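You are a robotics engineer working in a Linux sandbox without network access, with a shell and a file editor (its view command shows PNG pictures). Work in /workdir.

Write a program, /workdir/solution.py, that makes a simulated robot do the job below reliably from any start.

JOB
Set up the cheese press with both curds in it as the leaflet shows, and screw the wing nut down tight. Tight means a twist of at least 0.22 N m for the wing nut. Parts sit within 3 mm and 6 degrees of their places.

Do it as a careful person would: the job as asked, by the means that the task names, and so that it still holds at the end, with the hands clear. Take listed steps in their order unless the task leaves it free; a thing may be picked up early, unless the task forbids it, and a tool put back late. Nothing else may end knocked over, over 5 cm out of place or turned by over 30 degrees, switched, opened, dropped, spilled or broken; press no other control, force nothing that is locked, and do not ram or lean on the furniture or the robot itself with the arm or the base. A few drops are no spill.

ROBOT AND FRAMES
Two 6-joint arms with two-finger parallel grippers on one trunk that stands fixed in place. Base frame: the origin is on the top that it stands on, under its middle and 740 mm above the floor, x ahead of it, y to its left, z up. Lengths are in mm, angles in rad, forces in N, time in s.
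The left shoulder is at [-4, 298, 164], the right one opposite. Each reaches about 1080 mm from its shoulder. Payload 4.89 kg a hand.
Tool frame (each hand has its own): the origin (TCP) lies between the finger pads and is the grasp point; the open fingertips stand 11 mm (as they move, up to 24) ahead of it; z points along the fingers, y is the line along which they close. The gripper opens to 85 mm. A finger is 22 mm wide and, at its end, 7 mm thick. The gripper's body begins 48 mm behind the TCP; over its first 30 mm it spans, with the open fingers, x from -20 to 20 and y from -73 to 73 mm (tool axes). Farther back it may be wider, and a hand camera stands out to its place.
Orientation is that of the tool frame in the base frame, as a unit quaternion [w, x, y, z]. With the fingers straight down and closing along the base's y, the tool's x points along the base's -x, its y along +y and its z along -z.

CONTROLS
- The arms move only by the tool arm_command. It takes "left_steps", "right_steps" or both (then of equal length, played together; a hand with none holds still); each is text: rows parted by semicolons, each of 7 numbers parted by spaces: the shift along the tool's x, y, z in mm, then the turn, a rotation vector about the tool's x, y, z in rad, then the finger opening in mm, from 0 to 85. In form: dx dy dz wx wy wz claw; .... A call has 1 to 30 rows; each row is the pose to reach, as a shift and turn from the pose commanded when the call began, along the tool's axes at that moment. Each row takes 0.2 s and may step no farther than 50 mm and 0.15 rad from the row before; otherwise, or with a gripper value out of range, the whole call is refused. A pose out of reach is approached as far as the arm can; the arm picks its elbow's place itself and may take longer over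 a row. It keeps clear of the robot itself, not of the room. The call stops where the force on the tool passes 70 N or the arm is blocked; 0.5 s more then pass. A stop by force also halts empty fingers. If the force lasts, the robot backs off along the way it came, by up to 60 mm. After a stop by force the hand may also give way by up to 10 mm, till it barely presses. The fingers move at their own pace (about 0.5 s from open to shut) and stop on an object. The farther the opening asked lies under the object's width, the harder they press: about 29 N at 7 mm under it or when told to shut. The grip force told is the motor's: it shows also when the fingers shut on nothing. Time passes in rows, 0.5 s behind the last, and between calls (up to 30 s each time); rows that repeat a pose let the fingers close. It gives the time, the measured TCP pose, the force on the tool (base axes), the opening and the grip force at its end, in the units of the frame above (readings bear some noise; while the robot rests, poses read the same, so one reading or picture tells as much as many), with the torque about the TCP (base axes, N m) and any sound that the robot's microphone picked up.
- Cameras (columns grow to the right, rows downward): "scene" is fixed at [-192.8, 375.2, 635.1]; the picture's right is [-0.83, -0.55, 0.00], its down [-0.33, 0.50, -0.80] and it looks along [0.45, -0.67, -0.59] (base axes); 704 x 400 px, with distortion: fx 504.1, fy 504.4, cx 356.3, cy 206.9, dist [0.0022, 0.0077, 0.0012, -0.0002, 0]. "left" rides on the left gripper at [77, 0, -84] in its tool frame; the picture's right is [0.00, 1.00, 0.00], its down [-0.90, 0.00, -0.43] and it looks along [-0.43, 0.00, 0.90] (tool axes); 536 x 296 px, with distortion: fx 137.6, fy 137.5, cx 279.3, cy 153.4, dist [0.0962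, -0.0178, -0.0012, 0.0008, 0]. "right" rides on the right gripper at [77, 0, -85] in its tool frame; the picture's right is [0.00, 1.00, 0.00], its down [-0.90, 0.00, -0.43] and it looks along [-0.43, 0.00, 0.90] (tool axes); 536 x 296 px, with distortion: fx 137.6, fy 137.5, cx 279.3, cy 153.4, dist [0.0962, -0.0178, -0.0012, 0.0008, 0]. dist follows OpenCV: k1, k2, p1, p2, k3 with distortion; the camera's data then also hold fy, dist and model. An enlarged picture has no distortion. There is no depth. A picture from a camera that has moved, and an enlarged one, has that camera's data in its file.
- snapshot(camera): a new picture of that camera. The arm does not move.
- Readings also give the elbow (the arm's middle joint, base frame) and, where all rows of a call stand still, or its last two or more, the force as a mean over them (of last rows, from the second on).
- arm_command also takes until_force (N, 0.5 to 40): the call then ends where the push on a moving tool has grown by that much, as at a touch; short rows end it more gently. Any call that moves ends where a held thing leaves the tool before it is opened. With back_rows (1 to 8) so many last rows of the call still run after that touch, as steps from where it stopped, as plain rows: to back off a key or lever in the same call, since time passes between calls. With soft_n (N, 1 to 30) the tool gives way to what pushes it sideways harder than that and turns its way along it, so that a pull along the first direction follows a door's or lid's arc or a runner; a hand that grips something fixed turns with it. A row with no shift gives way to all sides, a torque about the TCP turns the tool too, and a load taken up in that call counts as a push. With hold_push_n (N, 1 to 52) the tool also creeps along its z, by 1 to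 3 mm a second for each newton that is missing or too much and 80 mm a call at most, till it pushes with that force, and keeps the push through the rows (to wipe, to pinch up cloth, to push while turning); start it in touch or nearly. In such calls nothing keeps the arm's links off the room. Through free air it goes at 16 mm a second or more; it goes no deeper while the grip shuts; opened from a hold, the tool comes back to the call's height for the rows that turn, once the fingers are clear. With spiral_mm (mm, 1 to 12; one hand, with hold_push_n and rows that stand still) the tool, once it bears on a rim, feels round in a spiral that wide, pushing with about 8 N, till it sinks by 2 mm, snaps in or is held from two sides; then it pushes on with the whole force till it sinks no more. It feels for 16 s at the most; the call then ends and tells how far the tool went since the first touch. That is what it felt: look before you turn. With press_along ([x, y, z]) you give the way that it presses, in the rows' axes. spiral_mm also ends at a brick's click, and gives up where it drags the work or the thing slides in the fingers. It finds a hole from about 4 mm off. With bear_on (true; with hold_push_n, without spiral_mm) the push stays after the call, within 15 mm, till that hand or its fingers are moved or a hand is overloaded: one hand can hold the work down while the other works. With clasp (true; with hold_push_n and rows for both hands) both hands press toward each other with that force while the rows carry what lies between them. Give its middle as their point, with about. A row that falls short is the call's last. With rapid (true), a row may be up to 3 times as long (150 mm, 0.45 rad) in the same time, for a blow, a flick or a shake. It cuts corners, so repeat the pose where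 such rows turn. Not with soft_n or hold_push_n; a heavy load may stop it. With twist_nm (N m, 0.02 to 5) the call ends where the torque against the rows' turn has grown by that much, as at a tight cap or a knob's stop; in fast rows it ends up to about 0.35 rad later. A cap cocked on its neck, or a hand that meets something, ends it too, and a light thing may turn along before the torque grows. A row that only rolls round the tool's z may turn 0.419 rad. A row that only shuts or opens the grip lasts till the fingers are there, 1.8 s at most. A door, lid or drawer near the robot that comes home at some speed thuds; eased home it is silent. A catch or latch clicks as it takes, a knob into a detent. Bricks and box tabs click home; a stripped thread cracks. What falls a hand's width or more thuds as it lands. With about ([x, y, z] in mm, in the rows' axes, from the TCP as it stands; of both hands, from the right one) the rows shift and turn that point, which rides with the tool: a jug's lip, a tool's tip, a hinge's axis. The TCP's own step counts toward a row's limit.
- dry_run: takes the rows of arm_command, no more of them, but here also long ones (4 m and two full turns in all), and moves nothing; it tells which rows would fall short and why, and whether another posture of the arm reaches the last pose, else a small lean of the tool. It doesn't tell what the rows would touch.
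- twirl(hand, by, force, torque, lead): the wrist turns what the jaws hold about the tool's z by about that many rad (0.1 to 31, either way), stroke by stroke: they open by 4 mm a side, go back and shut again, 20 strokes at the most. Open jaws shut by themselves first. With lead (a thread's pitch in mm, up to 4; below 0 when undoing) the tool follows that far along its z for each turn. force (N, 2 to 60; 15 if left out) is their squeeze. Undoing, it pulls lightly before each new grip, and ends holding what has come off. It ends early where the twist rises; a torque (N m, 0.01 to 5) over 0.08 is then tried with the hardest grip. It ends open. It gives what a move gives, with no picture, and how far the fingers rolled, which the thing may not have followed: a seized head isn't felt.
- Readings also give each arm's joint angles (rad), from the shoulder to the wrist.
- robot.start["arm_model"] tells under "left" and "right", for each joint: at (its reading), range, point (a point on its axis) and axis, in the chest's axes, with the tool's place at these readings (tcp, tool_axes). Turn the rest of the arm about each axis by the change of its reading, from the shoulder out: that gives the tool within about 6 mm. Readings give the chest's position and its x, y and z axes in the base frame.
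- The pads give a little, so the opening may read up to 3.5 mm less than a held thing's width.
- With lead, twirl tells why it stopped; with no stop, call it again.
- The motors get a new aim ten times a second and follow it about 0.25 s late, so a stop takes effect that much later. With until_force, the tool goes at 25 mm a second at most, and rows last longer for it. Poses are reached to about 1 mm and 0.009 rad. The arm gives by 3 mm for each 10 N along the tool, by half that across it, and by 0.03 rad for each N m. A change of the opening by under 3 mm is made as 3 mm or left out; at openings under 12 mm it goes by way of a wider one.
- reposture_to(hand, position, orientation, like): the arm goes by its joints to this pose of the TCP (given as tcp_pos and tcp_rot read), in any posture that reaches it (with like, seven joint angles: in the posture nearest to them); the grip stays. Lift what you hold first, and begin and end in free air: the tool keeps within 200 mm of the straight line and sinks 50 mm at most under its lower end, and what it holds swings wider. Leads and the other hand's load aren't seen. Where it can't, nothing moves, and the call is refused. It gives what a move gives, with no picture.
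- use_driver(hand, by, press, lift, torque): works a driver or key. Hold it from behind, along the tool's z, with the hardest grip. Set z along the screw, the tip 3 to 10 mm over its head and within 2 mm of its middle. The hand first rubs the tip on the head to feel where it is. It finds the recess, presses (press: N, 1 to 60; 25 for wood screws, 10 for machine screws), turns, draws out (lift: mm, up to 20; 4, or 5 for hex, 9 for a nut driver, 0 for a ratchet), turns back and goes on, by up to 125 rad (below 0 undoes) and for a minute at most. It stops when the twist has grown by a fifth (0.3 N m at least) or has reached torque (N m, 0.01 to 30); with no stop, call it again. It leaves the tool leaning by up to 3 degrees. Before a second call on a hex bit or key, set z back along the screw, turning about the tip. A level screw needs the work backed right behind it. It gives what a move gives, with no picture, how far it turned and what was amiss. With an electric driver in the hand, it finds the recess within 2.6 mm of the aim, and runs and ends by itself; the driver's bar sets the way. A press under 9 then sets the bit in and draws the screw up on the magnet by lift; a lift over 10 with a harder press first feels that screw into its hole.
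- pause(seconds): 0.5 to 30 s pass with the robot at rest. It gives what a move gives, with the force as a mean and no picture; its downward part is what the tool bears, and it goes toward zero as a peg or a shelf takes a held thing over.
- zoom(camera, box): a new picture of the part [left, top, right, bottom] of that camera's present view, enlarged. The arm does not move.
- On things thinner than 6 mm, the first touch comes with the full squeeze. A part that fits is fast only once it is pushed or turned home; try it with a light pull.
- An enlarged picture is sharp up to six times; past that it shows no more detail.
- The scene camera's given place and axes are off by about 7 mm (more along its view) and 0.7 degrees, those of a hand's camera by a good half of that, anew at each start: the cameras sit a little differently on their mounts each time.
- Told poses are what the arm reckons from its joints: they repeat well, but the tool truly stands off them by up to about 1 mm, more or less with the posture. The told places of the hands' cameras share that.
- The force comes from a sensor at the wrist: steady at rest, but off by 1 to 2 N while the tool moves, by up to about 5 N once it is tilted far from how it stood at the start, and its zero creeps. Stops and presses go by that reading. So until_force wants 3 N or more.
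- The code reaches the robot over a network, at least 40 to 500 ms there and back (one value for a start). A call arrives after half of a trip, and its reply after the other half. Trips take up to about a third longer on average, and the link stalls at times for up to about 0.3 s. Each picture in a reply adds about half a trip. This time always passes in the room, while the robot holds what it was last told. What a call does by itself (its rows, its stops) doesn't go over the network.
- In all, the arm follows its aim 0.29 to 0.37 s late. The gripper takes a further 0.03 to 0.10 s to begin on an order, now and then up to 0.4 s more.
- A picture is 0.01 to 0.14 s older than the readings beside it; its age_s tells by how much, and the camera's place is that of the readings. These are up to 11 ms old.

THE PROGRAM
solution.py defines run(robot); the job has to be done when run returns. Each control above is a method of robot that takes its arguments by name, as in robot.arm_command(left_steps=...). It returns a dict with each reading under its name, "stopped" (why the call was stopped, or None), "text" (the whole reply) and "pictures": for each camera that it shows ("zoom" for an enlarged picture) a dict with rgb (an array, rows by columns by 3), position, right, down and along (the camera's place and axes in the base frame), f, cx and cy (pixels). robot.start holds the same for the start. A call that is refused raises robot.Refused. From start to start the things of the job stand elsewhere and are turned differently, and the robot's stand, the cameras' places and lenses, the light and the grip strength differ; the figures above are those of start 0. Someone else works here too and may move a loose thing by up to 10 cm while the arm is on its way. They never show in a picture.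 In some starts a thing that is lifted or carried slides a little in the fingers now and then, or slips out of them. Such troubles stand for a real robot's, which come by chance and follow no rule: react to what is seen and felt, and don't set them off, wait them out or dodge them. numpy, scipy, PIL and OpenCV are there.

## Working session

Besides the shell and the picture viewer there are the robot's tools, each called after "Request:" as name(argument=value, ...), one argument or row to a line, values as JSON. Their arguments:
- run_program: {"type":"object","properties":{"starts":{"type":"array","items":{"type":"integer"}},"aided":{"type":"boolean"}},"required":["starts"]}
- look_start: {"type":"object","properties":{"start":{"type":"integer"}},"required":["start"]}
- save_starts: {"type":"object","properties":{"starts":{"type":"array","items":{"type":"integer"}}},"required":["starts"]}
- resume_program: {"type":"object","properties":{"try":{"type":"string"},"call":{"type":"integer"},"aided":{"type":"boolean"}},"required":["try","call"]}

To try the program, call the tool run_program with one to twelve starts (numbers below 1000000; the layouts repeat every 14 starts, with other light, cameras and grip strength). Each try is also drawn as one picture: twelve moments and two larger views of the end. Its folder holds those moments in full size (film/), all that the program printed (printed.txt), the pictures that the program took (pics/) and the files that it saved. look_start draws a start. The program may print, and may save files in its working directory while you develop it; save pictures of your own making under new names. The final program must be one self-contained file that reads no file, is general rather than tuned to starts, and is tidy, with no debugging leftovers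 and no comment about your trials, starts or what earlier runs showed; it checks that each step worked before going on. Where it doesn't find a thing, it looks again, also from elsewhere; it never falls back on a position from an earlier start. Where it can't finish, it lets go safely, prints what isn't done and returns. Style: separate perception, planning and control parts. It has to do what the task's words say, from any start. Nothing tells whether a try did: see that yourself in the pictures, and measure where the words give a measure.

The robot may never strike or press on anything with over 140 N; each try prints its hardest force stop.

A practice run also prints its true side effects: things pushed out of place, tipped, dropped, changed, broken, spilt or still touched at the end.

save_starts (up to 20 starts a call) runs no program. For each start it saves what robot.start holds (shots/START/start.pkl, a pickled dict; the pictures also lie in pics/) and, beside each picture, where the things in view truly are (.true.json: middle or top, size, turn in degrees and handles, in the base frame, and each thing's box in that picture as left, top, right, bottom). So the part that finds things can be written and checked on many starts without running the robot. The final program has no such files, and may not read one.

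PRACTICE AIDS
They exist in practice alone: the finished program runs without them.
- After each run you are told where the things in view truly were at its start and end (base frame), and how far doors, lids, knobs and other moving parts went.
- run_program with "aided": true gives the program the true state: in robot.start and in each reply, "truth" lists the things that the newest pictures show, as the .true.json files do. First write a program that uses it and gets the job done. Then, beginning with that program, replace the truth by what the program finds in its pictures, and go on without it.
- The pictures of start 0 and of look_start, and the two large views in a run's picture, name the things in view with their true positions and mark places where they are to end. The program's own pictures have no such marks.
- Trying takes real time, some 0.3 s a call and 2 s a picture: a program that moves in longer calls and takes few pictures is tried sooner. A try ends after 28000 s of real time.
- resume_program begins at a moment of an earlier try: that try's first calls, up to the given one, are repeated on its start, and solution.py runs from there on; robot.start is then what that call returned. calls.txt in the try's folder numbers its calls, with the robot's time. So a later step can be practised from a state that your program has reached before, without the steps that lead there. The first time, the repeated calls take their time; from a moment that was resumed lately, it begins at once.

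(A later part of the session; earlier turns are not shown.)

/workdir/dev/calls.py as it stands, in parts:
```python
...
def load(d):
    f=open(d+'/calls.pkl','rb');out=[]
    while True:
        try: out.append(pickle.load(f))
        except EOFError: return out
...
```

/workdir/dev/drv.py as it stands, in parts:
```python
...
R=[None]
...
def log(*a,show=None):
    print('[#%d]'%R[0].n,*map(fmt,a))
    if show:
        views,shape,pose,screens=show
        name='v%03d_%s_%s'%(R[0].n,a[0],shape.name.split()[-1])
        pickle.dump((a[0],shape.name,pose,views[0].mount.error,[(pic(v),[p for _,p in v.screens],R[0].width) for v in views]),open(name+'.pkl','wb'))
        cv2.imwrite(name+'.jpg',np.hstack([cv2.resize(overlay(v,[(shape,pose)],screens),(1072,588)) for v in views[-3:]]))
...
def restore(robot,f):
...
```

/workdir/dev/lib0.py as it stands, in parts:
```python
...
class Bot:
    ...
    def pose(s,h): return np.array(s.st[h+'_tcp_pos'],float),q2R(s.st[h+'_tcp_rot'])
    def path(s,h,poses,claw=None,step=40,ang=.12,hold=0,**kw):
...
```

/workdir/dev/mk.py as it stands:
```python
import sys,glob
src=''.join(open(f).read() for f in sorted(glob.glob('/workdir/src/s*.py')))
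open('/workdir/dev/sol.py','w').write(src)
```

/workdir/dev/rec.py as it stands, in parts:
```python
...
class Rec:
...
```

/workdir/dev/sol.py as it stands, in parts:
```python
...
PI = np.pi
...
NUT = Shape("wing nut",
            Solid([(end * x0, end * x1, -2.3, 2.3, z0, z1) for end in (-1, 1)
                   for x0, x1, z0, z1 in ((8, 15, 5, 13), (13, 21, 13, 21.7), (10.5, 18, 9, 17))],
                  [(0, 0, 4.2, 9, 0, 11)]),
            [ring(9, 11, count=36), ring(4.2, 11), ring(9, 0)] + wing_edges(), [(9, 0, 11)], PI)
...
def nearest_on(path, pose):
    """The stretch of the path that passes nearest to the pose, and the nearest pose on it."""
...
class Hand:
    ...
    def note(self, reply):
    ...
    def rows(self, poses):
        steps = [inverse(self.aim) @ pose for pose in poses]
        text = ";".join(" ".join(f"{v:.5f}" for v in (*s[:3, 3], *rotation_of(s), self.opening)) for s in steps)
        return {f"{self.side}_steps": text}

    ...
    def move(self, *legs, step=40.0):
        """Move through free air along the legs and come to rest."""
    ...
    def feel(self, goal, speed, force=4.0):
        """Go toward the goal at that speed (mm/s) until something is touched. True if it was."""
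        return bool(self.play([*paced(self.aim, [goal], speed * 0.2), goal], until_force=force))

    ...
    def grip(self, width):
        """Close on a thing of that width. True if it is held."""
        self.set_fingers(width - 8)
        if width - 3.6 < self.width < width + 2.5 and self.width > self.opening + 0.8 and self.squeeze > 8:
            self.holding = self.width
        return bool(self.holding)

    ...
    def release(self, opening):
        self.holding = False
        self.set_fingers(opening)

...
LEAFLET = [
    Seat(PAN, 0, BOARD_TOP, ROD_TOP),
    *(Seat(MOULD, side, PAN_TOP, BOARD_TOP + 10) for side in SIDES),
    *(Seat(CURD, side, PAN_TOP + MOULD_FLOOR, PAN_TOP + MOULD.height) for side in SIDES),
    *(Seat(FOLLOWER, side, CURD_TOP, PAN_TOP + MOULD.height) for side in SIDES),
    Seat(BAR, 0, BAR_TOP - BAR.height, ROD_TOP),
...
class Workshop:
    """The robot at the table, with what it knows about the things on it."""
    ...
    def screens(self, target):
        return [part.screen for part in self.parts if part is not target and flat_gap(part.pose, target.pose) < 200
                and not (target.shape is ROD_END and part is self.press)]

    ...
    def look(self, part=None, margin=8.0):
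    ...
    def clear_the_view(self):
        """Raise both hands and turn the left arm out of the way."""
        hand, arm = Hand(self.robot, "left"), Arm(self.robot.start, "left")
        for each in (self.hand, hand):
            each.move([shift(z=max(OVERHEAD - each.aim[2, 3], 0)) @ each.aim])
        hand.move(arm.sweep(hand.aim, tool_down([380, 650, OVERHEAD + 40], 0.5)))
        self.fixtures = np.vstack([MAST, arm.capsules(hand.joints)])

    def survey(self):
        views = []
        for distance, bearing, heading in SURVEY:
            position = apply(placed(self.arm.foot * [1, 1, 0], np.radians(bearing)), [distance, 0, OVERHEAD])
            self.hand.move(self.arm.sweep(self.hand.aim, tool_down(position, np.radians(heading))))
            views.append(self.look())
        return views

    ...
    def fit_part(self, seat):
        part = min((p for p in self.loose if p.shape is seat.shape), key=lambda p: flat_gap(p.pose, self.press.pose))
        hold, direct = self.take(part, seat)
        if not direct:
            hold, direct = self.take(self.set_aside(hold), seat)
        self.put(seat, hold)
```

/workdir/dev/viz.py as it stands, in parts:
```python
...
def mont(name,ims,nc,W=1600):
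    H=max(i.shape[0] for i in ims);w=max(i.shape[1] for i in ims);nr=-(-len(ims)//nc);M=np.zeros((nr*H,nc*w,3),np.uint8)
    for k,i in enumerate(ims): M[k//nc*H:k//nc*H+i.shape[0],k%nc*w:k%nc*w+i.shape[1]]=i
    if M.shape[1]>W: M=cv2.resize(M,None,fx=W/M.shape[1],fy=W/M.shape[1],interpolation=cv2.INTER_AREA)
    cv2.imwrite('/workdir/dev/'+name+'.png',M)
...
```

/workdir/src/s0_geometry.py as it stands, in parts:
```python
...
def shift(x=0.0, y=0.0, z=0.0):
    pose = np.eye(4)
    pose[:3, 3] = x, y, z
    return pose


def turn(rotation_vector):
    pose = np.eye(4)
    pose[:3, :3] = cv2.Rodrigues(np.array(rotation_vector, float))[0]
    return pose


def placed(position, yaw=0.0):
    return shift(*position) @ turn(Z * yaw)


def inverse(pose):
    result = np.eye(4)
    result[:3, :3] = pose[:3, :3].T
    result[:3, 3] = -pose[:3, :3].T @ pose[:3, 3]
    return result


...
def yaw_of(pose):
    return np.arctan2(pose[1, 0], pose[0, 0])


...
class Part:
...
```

```bash
cd /workdir; cat runs/017_start9/printed.txt | cut -c1-400; cat dev/rec.py; ls runs
```

```text
[#258] grasp Hold(width=18, opening=36, point=(0, 0, 6), bite=4, cost=0.0) 180.00 1.05 True
[#262] refit wing nut 2 [-0.76 -0.62 -1.11] -0.15 0.00 0.72
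[#267] load wing nut [ 0.26 -0.68  0.37] [ 0.05 -0.23  0.03] 0.79
[#271] refit rod 2 [ 0.14 -0.4  -0.99] 0.00 0.00 0.61
[#273] load wing nut [-0.19  0.01  0.37] [0.07 0.17 0.03] 0.71
[#275] touch True z [ 366.63 -182.21  177.25] yaw -95.43 F [ 0.6 -0.1 -0.5] T [-0.04  0.07  0.  ] 18.10 25.90 [(90.0, -95.0), (125.0, -95.0), (165.0, -80.0), (190.0, 85.0)] ["stopped in row 11 (right hand): the force on the tool changed by as much as was asked; the commanded pose now lies on the row's line, as far along as the tool got"]
[#275] twist -1.16
[#276] turned z [ 367.08 -181.37  171.76] yaw 84.32 F [3.1 3.  2.3] T [0.09 0.02 0.05] 18.10 25.50 [(90.0, -95.0), (125.0, -95.0), (165.0, -80.0), (184.0, -95.0)] []
[#277] open z [ 367.17 -181.47  171.66] yaw 84.09 F [-0.1  0.   0.3] T [ 0.   -0.03  0.01] 60.00 0.10 [(90.0, -95.0), (125.0, -95.0), (165.0, -80.0), (184.0, -95.0)] []
[#279] regrip z [ 366.87 -181.8   171.15] yaw -95.27 F [2.6 0.5 0.4] T [-0.08  0.01  0.01] 18.10 26.50 [(90.0, -95.0), (125.0, -95.0), (165.0, -80.0), (184.0, -95.0)] []
[#281] turned z [ 366.43 -182.17  170.56] yaw 84.57 F [ 3.5 -0.3  2.7] T [-0.09  0.03  0.05] 18.10 26.40 [(90.0, -95.0), (125.0, -95.0), (165.0, -80.0), (184.0, 85.0)] []
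[#282] open z [ 366.15 -182.27  170.16] yaw 84.49 F [0.7 0.3 0.1] T [-0.04  0.09  0.02] 60.00 0.10 [(90.0, -95.0), (125.0, -95.0), (165.0, -80.0), (184.0, 85.0)] []
[#284] regrip z [ 366.88 -182.02  169.15] yaw -95.43 F [ 3.  -0.1  1. ] T [-0.03  0.03  0.01] 18.10 26.30 [(90.0, -95.0), (125.0, -95.0), (165.0, -80.0), (184.0, 85.0)] []
[#286] turned z [ 366.93 -181.99  168.66] yaw 84.16 F [3.2 0.1 2.7] T [-0.07  0.06  0.04] 18.10 26.60 [(90.0, -95.0), (125.0, -95.0), (165.0, -80.0), (183.0, -95.0)] []
[#287] open z [ 366.11 -182.02  167.16] yaw 84.49 F [0.6 0.5 0. ] T [-0.07  0.09  0.  ] 60.00 0.10 [(90.0, -95.0), (125.0, -95.0), (165.0, -80.0), (183.0, -95.0)] []
[#289] regrip z [ 366.73 -181.73  167.35] yaw -95.43 F [1.  0.3 0.2] T [-0.06 -0.03  0.  ] 18.10 25.40 [(90.0, -95.0), (125.0, -95.0), (165.0, -80.0), (183.0, -95.0)] []
[#291] turned z [ 366.85 -182.44  166.66] yaw 84.32 F [ 3.  -1.3  5.5] T [-0.09  0.07  0.03] 18.10 25.30 [(90.0, -95.0), (125.0, -95.0), (165.0, -80.0), (182.0, 85.0)] []
[#292] open z [ 366.85 -182.44  166.56] yaw 84.16 F [ 0.4  0.1 -0.1] T [-0.02  0.05 -0.01] 60.00 0.10 [(90.0, -95.0), (125.0, -95.0), (165.0, -80.0), (182.0, 85.0)] []
[#294] regrip z [ 366.74 -182.25  165.35] yaw -95.59 F [1.4 0.5 0.6] T [-0.08  0.02  0.01] 18.10 23.20 [(90.0, -95.0), (125.0, -95.0), (165.0, -80.0), (182.0, 85.0)] []
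[#296] turned z [ 366.93 -182.19  164.86] yaw 84.41 F [-0.4  0.1  2.7] T [-0.09 -0.02  0.04] 18.10 23.40 [(90.0, -95.0), (125.0, -95.0), (165.0, -80.0), (182.0, -95.0)] []
[#297] open z [ 366.19 -181.93  163.96] yaw 84.33 F [ 0.1  0.3 -0.1] T [-0.04  0.02  0.  ] 60.00 0.10 [(90.0, -95.0), (125.0, -95.0), (165.0, -80.0), (182.0, -95.0)] []
[#299] regrip z [ 366.68 -181.62  163.15] yaw -95.68 F [ 1.7  0.1 -0.6] T [-0.04  0.08  0.03] 18.10 25.00 [(90.0, -95.0), (125.0, -95.0), (165.0, -80.0), (182.0, -95.0)] []
[#301] turned z [ 366.57 -182.13  162.76] yaw 84.32 F [ 3.  -1.3  2.1] T [-0.04  0.03  0.05] 18.10 23.90 [(90.0, -95.0), (125.0, -96.0), (165.0, -89.0), (181.0, 86.0)] []
[#302] open z [ 366.53 -182.09  162.66] yaw 84.32 F [ 0.6  0.  -0.1] T [0.   0.07 0.01] 60.80 0.10 [(90.0, -95.0), (125.0, -95.0), (165.0, -89.0), (181.0, 86.0)] []
[#304] regrip z [ 366.7  -181.31  162.55] yaw -95.59 F [0.2 0.5 4.7] T [-0.02  0.12  0.01] 18.10 23.10 [(90.0, -95.0), (125.0, -95.0), (165.0, -90.0), (181.0, 86.0)] []
"""dev-only recording wrapper"""
import pickle,numpy as np,time
class Rec:
    def __init__(s,robot,verbose=False):
        s.r=robot;s.start=robot.start;s.Refused=robot.Refused;s.n=0;s.width=85;s.truth={};s.t=robot.start.get('t',0);s.verbose=verbose
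        s.f=open('calls.pkl','wb');pickle.dump(('start',{},robot.start),s.f)
    def __getattr__(s,name):
        def call(**kw):
            r=getattr(s.r,name)(**kw);s.n+=1;s.last=r;s.t=r.get('t',s.t);s.width=r.get('right_grip_width',s.width)
            pickle.dump((name,kw,{k:(v if k!='pictures' else {c:{a:b for a,b in p.items() if a!='rgb'} for c,p in v.items()}) for k,v in r.items()}),s.f);s.f.flush()
            if r.get('stopped') and 'changed by as much' not in r['stopped']: print('   #%d t=%.0f %s STOP %s'%(s.n,s.t,name,r.get('stopped')))
            if s.verbose and 'right_tcp_pos' in r: print('   #%d'%s.n,name,{k:v for k,v in kw.items() if 'steps' not in k},r['right_tcp_pos'],'F',r['right_force'],'T',r['right_wrist_torque'],'w',r['right_grip_width'],r['right_grip_force'])
            return r
        return call
002_start1
003_start9
004_start9
005_start20
006_start14
006_start15
006_start18
006_start24
007_start23
008_start9
009_start9
010_start9
011_start9
012_start9
013_start9
014_start9
015_start11
016_start9
017_start9
```

View /workdir/start0/pics/000_scene.png

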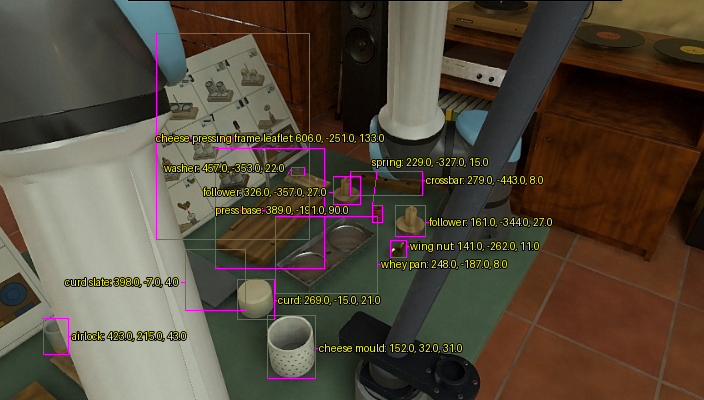

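```bash
cd /workdir; cat > solution.py <<'EOF'
import sys; sys.path.insert(0,'/workdir/dev')
from drv import *
def screw(self,target,grip):
    h=self.hand;robot=R[0]
    print(self.arm.limits)
    def st(tag): 
        n=[t for t in robot.last.get('truth') or [] if t['name'] in('wing nut','press base','washer','crossbar')]
        log(tag,'z',(h.pose@self.load.pose)[:3,3],'yaw',np.degrees(yaw_of(h.pose)),'F',h.force,'T',h.torque,h.width,h.squeeze,[(t['centre'][2],t['yaw']) for t in n],[l for l in robot.last['text'].split('\n') if not l.startswith(('left','right','chest','t:'))])
    t=h.feel(shift(z=-2)@target@grip,4,3);st('touch %s'%t)
    axis=placed(target[:3,3]);j=h.joints[5];log('twist',j)
    def spin(a,n,dz=0,**k):
        start=h.aim;rows=[shift(z=dz*(i+1)/n)@axis@turn(-Z*a*(i+1)/n)@inverse(axis)@start for i in range(n)]
        r=robot.arm_command(**h.rows(rows+[rows[-1]]*2),**k);h.note(r);h.aim=rows[-1] if not r['stopped'] else nearest_on([start]+rows,h.pose)[1]
        return r['stopped']
    t=h.feel(shift(z=-10)@target@grip,3,6);st('touch2 %s'%t)
    for k in range(4):
        spin(PI/4,6);st('turned')
        t=h.feel(shift(z=-10)@target@grip,3,4);st('touch3 %s'%t)
    h.release(60);st('open');spin(-PI,22);h.grip(18);st('regrip')
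    self.look(Part(NUT,h.pose@self.load.pose),20)
    for k in range(22):
        if k<7: s=spin(PI,24,-.625);st('turned')
        else:
            for q in range(3):
                s=spin(PI/3,8,-.625/3);st('turned')
                if abs(h.torque[2])>.4: s=True;break
        h.release(60);st('open')
        if s: break
        spin(-PI,22);h.grip(18)
        if k%2: self.look(Part(NUT,h.pose@self.load.pose),20);st('look')
    h.move([shift(z=60)@h.aim]);self.look();st('end')
Workshop.screw=screw
def run(robot):
    robot=R[0]=Rec(robot,verbose=False); robot.n=258
    w=restore(robot,'/workdir/runs/016_start9/state_9.pkl')
    w.fit_part(LEAFLET[-1])
EOF
python3 dev/mk.py; cat runs/017_start9/calls.txt | head -3; ls runs/017_start9 | head -30
```

```text
1 1.6 s arm_command
2 3.3 s arm_command
3 8.4 s arm_command
calls.pkl
calls.txt
film
film.png
pics
printed.txt
solution.py
v262_refit_nut.jpg
v262_refit_nut.pkl
v267_load_nut.jpg
v267_load_nut.pkl
v271_refit_rod.jpg
v271_refit_rod.pkl
v273_load_nut.jpg
v273_load_nut.pkl
```

Request:
resume_program(
  try="016_start9",
  call=258,
  aided=true,
)

```text
start 9: the program ran to its end; ended at 759 s after 99 calls; force stops 0; side effects: none; picture: runs/018_start9/film.png
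truly, at the start (base frame, mm): press base middle [367.0, -182.0, 90.0], turned -95.0 degrees; whey pan middle [230.0, -200.0, 8.0], turned -92.0 degrees; cheese mould middle [143.0, 61.0, 31.0], turned 161.0 degrees; curd middle [415.0, 109.0, 21.0], turned 141.0 degrees; follower middle [209.0, -366.0, 27.0], turned 158.0 degrees; cheese mould middle [268.0, 84.0, 31.0], turned -83.0 degrees; curd middle [247.0, -32.0, 21.0], turned 67.0 degrees; follower middle [319.0, -381.0, 27.0], turned -79.0 degrees; crossbar middle [346.0, -463.0, 8.0], turned 173.0 degrees; spring middle [153.0, -234.0, 15.0], turned 13.0 degrees; washer middle [448.0, -362.0, 22.0], turned -95.0 degrees; wing nut middle [480.0, -476.0, 11.0], turned 8.0 degrees; peg block middle [422.0, -360.0, 13.0], turned -5.0 degrees; cheese pressing frame leaflet middle [612.0, -237.0, 133.0], turned -90.0 degrees; airlock middle [423.0, 215.0, 43.0], turned -90.0 degrees; curd slate middle [398.0, -7.0, 4.0], turned -90.0 degrees
truly, at the end (base frame, mm): press base middle [365.0, -181.0, 90.0], turned 176.0 degrees; whey pan middle [366.0, -180.0, 32.0], turned 176.0 degrees; cheese mould middle [418.0, -184.0, 58.0], turned 131.0 degrees; follower middle [419.0, -183.0, 99.0], turned 87.0 degrees; cheese mould middle [313.0, -177.0, 59.0], turned 72.0 degrees; curd middle [312.0, -177.0, 51.0], turned -127.0 degrees; follower middle [314.0, -176.0, 99.0], turned -78.0 degrees; crossbar middle [365.0, -180.0, 124.0], turned 176.0 degrees; spring middle [364.0, -180.0, 147.0], turned -137.0 degrees; washer middle [365.0, -181.0, 164.0], turned -169.0 degrees; wing nut middle [365.0, -181.0, 177.0], turned -136.0 degrees; cheese pressing frame leaflet middle [612.0, -237.0, 133.0], turned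 -90.0 degrees; curd slate middle [398.0, -7.0, 4.0], turned -90.0 degrees; peg block middle [422.0, -360.0, 13.0], turned -5.0 degrees; stoneware flagon middle [343.0, 672.0, 68.0], turned -82.0 degrees; stoneware flagon middle [458.0, 672.0, 68.0], turned -102.0 degrees
F [0.9 1.3 0.2] T [-0.02  0.01  0.01] 18.10 24.20 [(90.0, -96.0), (125.0, -96.0), (165.0, -80.0), (178.0, -41.0)] ['2.25 times; it has an f, cx and cy of its own']
[#340] turned z [ 365.91 -182.06  165.74] yaw -105.53 F [ 0.4  0.6 -0.3] T [-0.07  0.05  0.01] 18.10 24.00 [(90.0, -96.0), (125.0, -96.0), (165.0, -80.0), (178.0, -101.0)] []
[#341] turned z [ 366.09 -181.92  165.64] yaw -165.87 F [-1.4 -4.1 -0.4] T [0.01 0.08 0.02] 18.10 24.30 [(90.0, -96.0), (125.0, -96.0), (165.0, -80.0), (178.0, -161.0)] []
[#342] turned z [ 366.22 -182.21  165.44] yaw 134.20 F [-1.5 -3.6 -0.1] T [-0.05 -0.02  0.05] 18.10 24.20 [(90.0, -96.0), (125.0, -96.0), (165.0, -81.0), (178.0, 140.0)] []
[#343] open z [ 366.24 -182.05  165.44] yaw 134.20 F [ 0.  -0.2 -0.2] T [0.   0.02 0.  ] 60.00 0.00 [(90.0, -96.0), (125.0, -96.0), (165.0, -81.0), (178.0, 140.0)] []
[#346] turned z [ 365.89 -182.51  164.94] yaw -105.69 F [-0.4 -2.6 -0.2] T [-0.21  0.14  0.1 ] 16.70 34.20 [(90.0, -96.0), (125.0, -96.0), (165.0, -81.0), (177.0, 96.0)] []
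[#347] turned z [ 365.69 -181.97  164.84] yaw -165.99 F [-1.7 -3.5  0.1] T [-0.15  0.1   0.14] 16.70 35.40 [(90.0, -96.0), (124.0, -96.0), (164.0, -81.0), (177.0, 37.0)] []
[#348] turned z [ 365.47 -181.58  164.64] yaw 134.35 F [-1.9 -3.5 -0.3] T [-0.02  0.05  0.21] 16.70 35.00 [(90.0, -96.0), (124.0, -96.0), (164.0, -81.0), (177.0, -21.0)] []
[#349] open z [ 365.57 -181.58  164.64] yaw 134.35 F [ 0.6  0.1 -0.2] T [-0.02  0.1  -0.01] 60.00 0.10 [(90.0, -96.0), (124.0, -96.0), (164.0, -81.0), (177.0, -21.0)] []
[#352] look z [ 364.71 -181.44  164.86] yaw -45.83 F [ 0.   0.  -0.2] T [-0.04  0.04  0.02] 16.70 34.60 [(90.0, -96.0), (124.0, -96.0), (164.0, -81.0), (177.0, -21.0)] ['2.25 times; it has an f, cx and cy of its own']
[#353] turned z [ 364.88 -181.58  164.44] yaw -105.28 F [-1.5 -1.7 -0.3] T [-0.07  0.1   0.38] 17.30 35.10 [(90.0, -125.0), (124.0, -125.0), (164.0, -110.0), (177.0, -77.0)] []
[#354] turned z [ 365.59 -180.62  164.24] yaw -165.05 F [-1.3  1.3  0.4] T [0.01 0.07 0.58] 17.70 34.40 [(90.0, 176.0), (124.0, 176.0), (164.0, -169.0), (177.0, -136.0)] []
[#355] open z [ 365.69 -180.77  164.24] yaw -166.11 F [ 0.4  0.  -0.2] T [-0.02  0.06  0.  ] 60.00 0.20 [(90.0, 176.0), (124.0, 176.0), (164.0, -169.0), (177.0, -136.0)] []
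[#357] end z [ 366.46 -181.12  224.31] yaw -166.07 F [ 0.2  0.5 -0.5] T [-0.09  0.03 -0.01] 60.00 0.10 [(90.0, 176.0), (124.0, 176.0), (164.0, -169.0), (177.0, -136.0)] ['1.98 times; it has an f, cx and cy of its own']
```

```bash
cd /workdir; cat runs/018_start9/printed.txt | cut -c1-215 | sed 's/, "stopped.*//' | grep -v open | head -75
```

```text
[#262] refit wing nut 2 [-0.72 -0.41 -1.36] -0.15 0.00 0.70
[#267] load wing nut [ 0.02 -0.18  0.24] [ 0.04 -0.18  0.03] 0.80
[#271] refit rod 2 [ 0.24 -0.36 -1.06] 0.00 0.00 0.59
[#273] load wing nut [-0.12  0.02  0.26] [ 0.04  0.22 -0.03] 0.75
[[-2.97  2.97]
 [-1.66  1.95]
 [ 0.03  2.86]
 [-1.15  4.76]
 [-2.97  2.97]
 [-3.05  3.05]]
[#275] touch True z [ 366.59 -182.02  177.04] yaw -95.11 F [ 0.1 -0.7 -0.8] T [-0.06 -0.02  0.02] 18.10 26.40 [(90.0, -95.0), (125.0, -95.0), (165.0, -80.0), (190.0, 85.0)] ["stopped in row 11 (right hand): the forc
[#275] twist -1.17
[#276] touch2 True z [ 366.89 -182.72  172.24] yaw -95.11 F [ 1.1 -0.3  0.6] T [-0.03  0.07  0.  ] 18.10 25.90 [(90.0, -95.0), (125.0, -95.0), (165.0, -80.0), (185.0, 86.0)] ["stopped in row 15 (right hand): the for
[#277] turned z [ 366.55 -182.25  172.04] yaw -140.27 F [0.3 0.  0.4] T [0.06 0.14 0.02] 18.10 25.70 [(90.0, -95.0), (125.0, -95.0), (165.0, -80.0), (185.0, 41.0)] []
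[#278] touch3 True z [ 366.59 -182.36  172.04] yaw -135.59 F [0.6 0.6 0.6] T [-0.07  0.08  0.04] 18.10 26.10 [(90.0, -95.0), (125.0, -95.0), (165.0, -80.0), (185.0, 45.0)] ["stopped in row 5 (right hand): the force 
[#279] turned z [ 366.46 -181.96  171.84] yaw 179.66 F [0.5 1.  0.3] T [-0.02  0.04  0.02] 18.10 26.40 [(90.0, -95.0), (125.0, -95.0), (165.0, -80.0), (185.0, 0.0)] []
[#280] touch3 True z [ 366.51 -182.03  171.84] yaw -171.17 F [0.3 0.3 0.5] T [-0.02  0.01  0.03] 18.10 25.90 [(90.0, -95.0), (125.0, -95.0), (165.0, -80.0), (185.0, 10.0)] ["stopped in row 5 (right hand): the force 
[#281] turned z [ 366.43 -181.6   172.14] yaw 144.00 F [ 1.1  1.1 -0.3] T [-0.06  0.07  0.03] 18.10 26.20 [(90.0, -95.0), (125.0, -95.0), (165.0, -80.0), (184.0, -35.0)] []
[#282] touch3 True z [ 366.39 -181.72  172.14] yaw 158.91 F [0.4 0.  0.2] T [0.01 0.03 0.04] 18.10 26.10 [(90.0, -95.0), (125.0, -95.0), (165.0, -80.0), (184.0, -20.0)] ["stopped in row 5 (right hand): the force on 
[#283] turned z [ 366.79 -181.52  172.04] yaw 113.83 F [1.1 0.5 0.3] T [-0.04  0.03  0.03] 18.10 26.00 [(90.0, -95.0), (125.0, -95.0), (165.0, -80.0), (184.0, -65.0)] []
[#284] touch3 True z [ 366.51 -181.52  172.14] yaw 134.20 F [ 0.5 -0.1  0.3] T [0.01 0.05 0.04] 18.10 26.20 [(90.0, -95.0), (125.0, -95.0), (165.0, -80.0), (184.0, -45.0)] ["stopped in row 5 (right hand): the force 
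[#287] regrip z [ 366.76 -182.25  171.94] yaw -45.65 F [ 2.9  3.3 -0.1] T [-0.06 -0.07  0.01] 18.10 26.60 [(90.0, -95.0), (125.0, -95.0), (165.0, -80.0), (184.0, -45.0)] []
[#289] turned z [ 367.04 -181.9   171.14] yaw 134.10 F [0.4 0.3 0. ] T [-0.02 -0.01  0.02] 18.10 26.00 [(90.0, -95.0), (125.0, -95.0), (165.0, -80.0), (184.0, 135.0)] []
[#293] turned z [ 367.02 -182.27  170.74] yaw 134.21 F [ 2.7 -4.1  0.2] T [-0.03 -0.09  0.03] 18.10 28.00 [(90.0, -95.0), (125.0, -95.0), (165.0, -80.0), (183.0, -45.0)] []
[#297] look z [ 365.65 -181.17  171.23] yaw -45.65 F [ 1.8  2.3 -0.4] T [ 0.   -0.06  0.01] 18.10 26.00 [(90.0, -95.0), (125.0, -95.0), (165.0, -80.0), (183.0, -45.0)] ['2.25 times; it has an f, cx and cy of its own
[#298] turned z [ 366.84 -182.07  170.24] yaw 134.10 F [0.6 0.3 0. ] T [-0.06  0.03  0.02] 18.10 25.50 [(90.0, -95.0), (125.0, -95.0), (165.0, -80.0), (183.0, 136.0)] []
[#302] turned z [ 367.02 -182.45  169.64] yaw 134.46 F [ 0.2 -0.2 -0.2] T [ 0.   -0.02  0.01] 18.10 23.50 [(90.0, -95.0), (125.0, -95.0), (165.0, -80.0), (182.0, -44.0)] []
[#306] look z [ 365.42 -181.35  169.86] yaw -45.76 F [1.4 1.5 0. ] T [-0.01  0.    0.  ] 18.10 25.00 [(90.0, -95.0), (125.0, -95.0), (165.0, -80.0), (182.0, -44.0)] ['2.25 times; it has an f, cx and cy of its own']
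[#307] turned z [ 366.54 -182.2   169.14] yaw 134.10 F [ 0.3 -3.2  0. ] T [-0.03 -0.04  0.03] 18.10 24.90 [(90.0, -95.0), (125.0, -95.0), (165.0, -80.0), (181.0, 136.0)] []
[#311] turned z [ 366.92 -182.07  168.34] yaw 134.10 F [ 0.1 -4.   0.7] T [ 0.08 -0.08  0.04] 18.10 22.90 [(90.0, -95.0), (125.0, -95.0), (165.0, -80.0), (181.0, -43.0)] []
[#315] look z [ 365.03 -181.03  168.52] yaw -45.81 F [2.4 2.1 0.3] T [-0.02  0.03  0.01] 18.10 26.50 [(90.0, -95.0), (125.0, -95.0), (165.0, -80.0), (181.0, -43.0)] ['2.25 times; it has an f, cx and cy of its own']
[#316] turned z [ 366.31 -182.42  167.74] yaw 133.84 F [-0.1 -3.5  0.7] T [-0.04 -0.09  0.04] 18.10 27.10 [(90.0, -96.0), (125.0, -96.0), (165.0, -80.0), (180.0, 137.0)] []
[#320] turned z [ 366.18 -182.31  167.74] yaw -105.78 F [ 1.7  0.1 -0.6] T [-0.01  0.1   0.02] 18.10 24.60 [(90.0, -96.0), (125.0, -96.0), (165.0, -80.0), (180.0, 77.0)] []
[#321] turned z [ 366.19 -182.22  167.54] yaw -165.64 F [ 1.  -0.2  0.1] T [-0.03  0.05  0.  ] 18.10 24.20 [(90.0, -96.0), (125.0, -96.0), (165.0, -80.0), (180.0, 17.0)] []
[#322] turned z [ 366.41 -182.18  167.34] yaw 134.10 F [-0.9 -3.7  0.6] T [-0.02 -0.09  0.04] 18.10 24.20 [(90.0, -96.0), (125.0, -96.0), (165.0, -80.0), (179.0, -43.0)] []
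[#326] look z [ 365.02 -181.43  167.42] yaw -45.91 F [0.3 0.5 0. ] T [-0.05  0.03  0.  ] 18.10 22.80 [(90.0, -96.0), (125.0, -96.0), (165.0, -80.0), (179.0, -43.0)] ['2.25 times; it has an f, cx and cy of its own']
[#327] turned z [ 366.32 -182.08  167.04] yaw -105.69 F [ 1.7  0.2 -0.2] T [-0.04  0.17  0.02] 18.10 22.70 [(90.0, -96.0), (125.0, -96.0), (165.0, -80.0), (179.0, -103.0)] []
[#328] turned z [ 366.13 -182.05  166.94] yaw -165.99 F [ 2.7 -1.8 -0.4] T [0.02 0.02 0.02] 18.10 22.40 [(90.0, -96.0), (125.0, -96.0), (165.0, -80.0), (179.0, -163.0)] []
[#329] turned z [ 366.47 -182.23  166.54] yaw 134.20 F [-0.2 -3.4  0. ] T [-0.07 -0.06  0.04] 18.10 22.80 [(90.0, -96.0), (125.0, -96.0), (165.0, -80.0), (179.0, 138.0)] []
[#333] turned z [ 366.06 -181.52  166.64] yaw -106.17 F [ 2.7 -0.6 -0.3] T [-0.02  0.1   0.02] 18.10 23.40 [(90.0, -96.0), (125.0, -96.0), (165.0, -80.0), (179.0, 77.0)] []
[#334] turned z [ 366.79 -181.8   166.34] yaw -165.75 F [ 2.2 -0.6 -0.1] T [-0.01 -0.04  0.02] 18.10 22.60 [(90.0, -96.0), (125.0, -96.0), (165.0, -80.0), (178.0, 18.0)] []
[#335] turned z [ 366.47 -182.33  166.14] yaw 134.20 F [ 0.4 -3.8  0. ] T [-0.01  0.01  0.02] 18.10 23.50 [(90.0, -96.0), (125.0, -96.0), (165.0, -80.0), (178.0, -41.0)] []
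[#339] look z [ 364.58 -181.33  166.19] yaw -45.78 F [0.9 1.3 0.2] T [-0.02  0.01  0.01] 18.10 24.20 [(90.0, -96.0), (125.0, -96.0), (165.0, -80.0), (178.0, -41.0)] ['2.25 times; it has an f, cx and cy of its own']
[#340] turned z [ 365.91 -182.06  165.74] yaw -105.53 F [ 0.4  0.6 -0.3] T [-0.07  0.05  0.01] 18.10 24.00 [(90.0, -96.0), (125.0, -96.0), (165.0, -80.0), (178.0, -101.0)] []
[#341] turned z [ 366.09 -181.92  165.64] yaw -165.87 F [-1.4 -4.1 -0.4] T [0.01 0.08 0.02] 18.10 24.30 [(90.0, -96.0), (125.0, -96.0), (165.0, -80.0), (178.0, -161.0)] []
[#342] turned z [ 366.22 -182.21  165.44] yaw 134.20 F [-1.5 -3.6 -0.1] T [-0.05 -0.02  0.05] 18.10 24.20 [(90.0, -96.0), (125.0, -96.0), (165.0, -81.0), (178.0, 140.0)] []
[#346] turned z [ 365.89 -182.51  164.94] yaw -105.69 F [-0.4 -2.6 -0.2] T [-0.21  0.14  0.1 ] 16.70 34.20 [(90.0, -96.0), (125.0, -96.0), (165.0, -81.0), (177.0, 96.0)] []
[#347] turned z [ 365.69 -181.97  164.84] yaw -165.99 F [-1.7 -3.5  0.1] T [-0.15  0.1   0.14] 16.70 35.40 [(90.0, -96.0), (124.0, -96.0), (164.0, -81.0), (177.0, 37.0)] []
[#348] turned z [ 365.47 -181.58  164.64] yaw 134.35 F [-1.9 -3.5 -0.3] T [-0.02  0.05  0.21] 16.70 35.00 [(90.0, -96.0), (124.0, -96.0), (164.0, -81.0), (177.0, -21.0)] []
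[#352] look z [ 364.71 -181.44  164.86] yaw -45.83 F [ 0.   0.  -0.2] T [-0.04  0.04  0.02] 16.70 34.60 [(90.0, -96.0), (124.0, -96.0), (164.0, -81.0), (177.0, -21.0)] ['2.25 times; it has an f, cx and cy of its own
[#353] turned z [ 364.88 -181.58  164.44] yaw -105.28 F [-1.5 -1.7 -0.3] T [-0.07  0.1   0.38] 17.30 35.10 [(90.0, -125.0), (124.0, -125.0), (164.0, -110.0), (177.0, -77.0)] []
[#354] turned z [ 365.59 -180.62  164.24] yaw -165.05 F [-1.3  1.3  0.4] T [0.01 0.07 0.58] 17.70 34.40 [(90.0, 176.0), (124.0, 176.0), (164.0, -169.0), (177.0, -136.0)] []
[#357] end z [ 366.46 -181.12  224.31] yaw -166.07 F [ 0.2  0.5 -0.5] T [-0.09  0.03 -0.01] 60.00 0.10 [(90.0, 176.0), (124.0, 176.0), (164.0, -169.0), (177.0, -136.0)] ['1.98 times; it has an f, cx and cy of its ow
```

View /workdir/runs/018_start9/film.png

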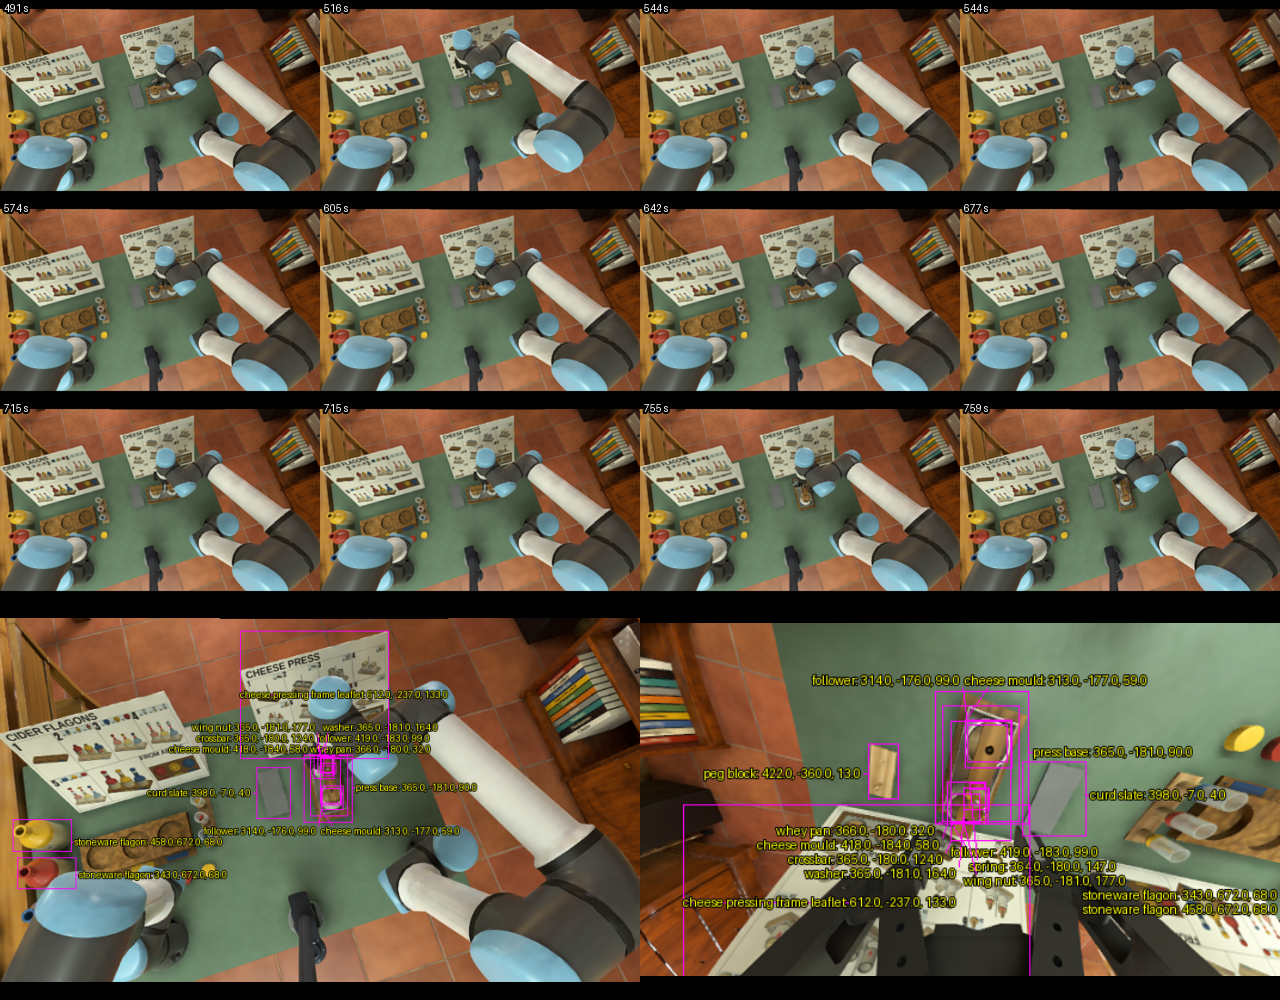

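```bash
cd /workdir/dev
cat > u1.py <<'EOF'
from viz import *
S=pickle.load(open('../runs/015_start11/survey.pkl','rb'))
mont('a',[np.ascontiguousarray(v['rgb'][:,:,::-1]) for v in S['views']],3,1620)
print([v['f'] for v in S['views']][:2],S['views'][0]['rgb'].shape)
EOF
python3 u1.py
```

```text
[272.9, 272.9] (294, 536, 3)
```

View /workdir/dev/a.png

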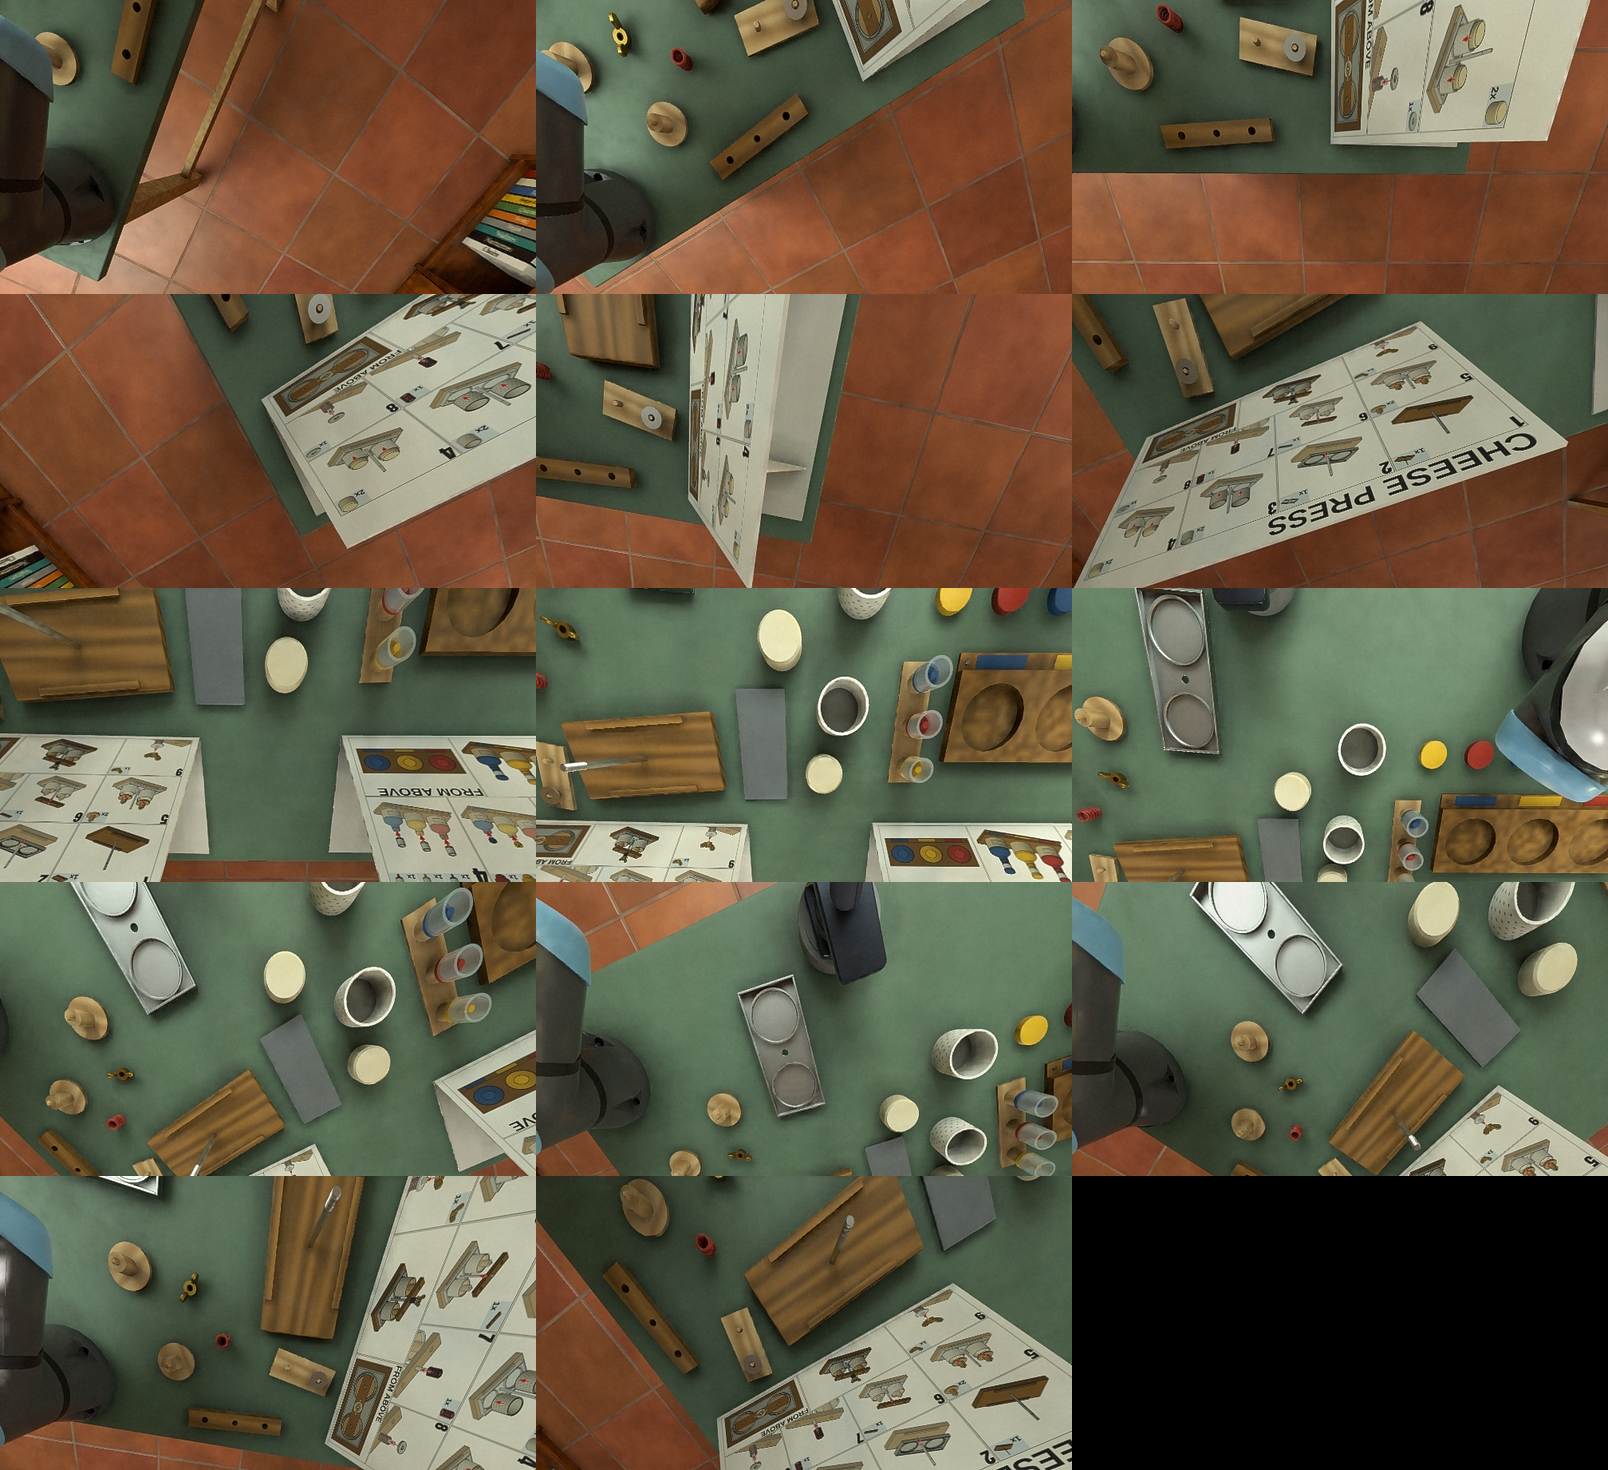

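```bash
cd /workdir; cat > solution.py <<'EOF'
import sys; sys.path.insert(0,'/workdir/dev')
from drv import *
def run(robot):
    robot=R[0]=Rec(robot)
    w=Workshop(robot); w.clear_the_view()
    seen=[];z=robot.zoom
    def zoom(**k):
        r=z(**k); seen.append(dict(r['pictures']['zoom'],truth=r.get('truth'))); return r
    robot.zoom=zoom
    V=w.survey()
    pickle.dump(dict(views=seen,start=robot.start,tools=[v.screens[0][1] for v in V],fixtures=w.fixtures),open('survey.pkl','wb'))
EOF
```

```text
(no output)
```

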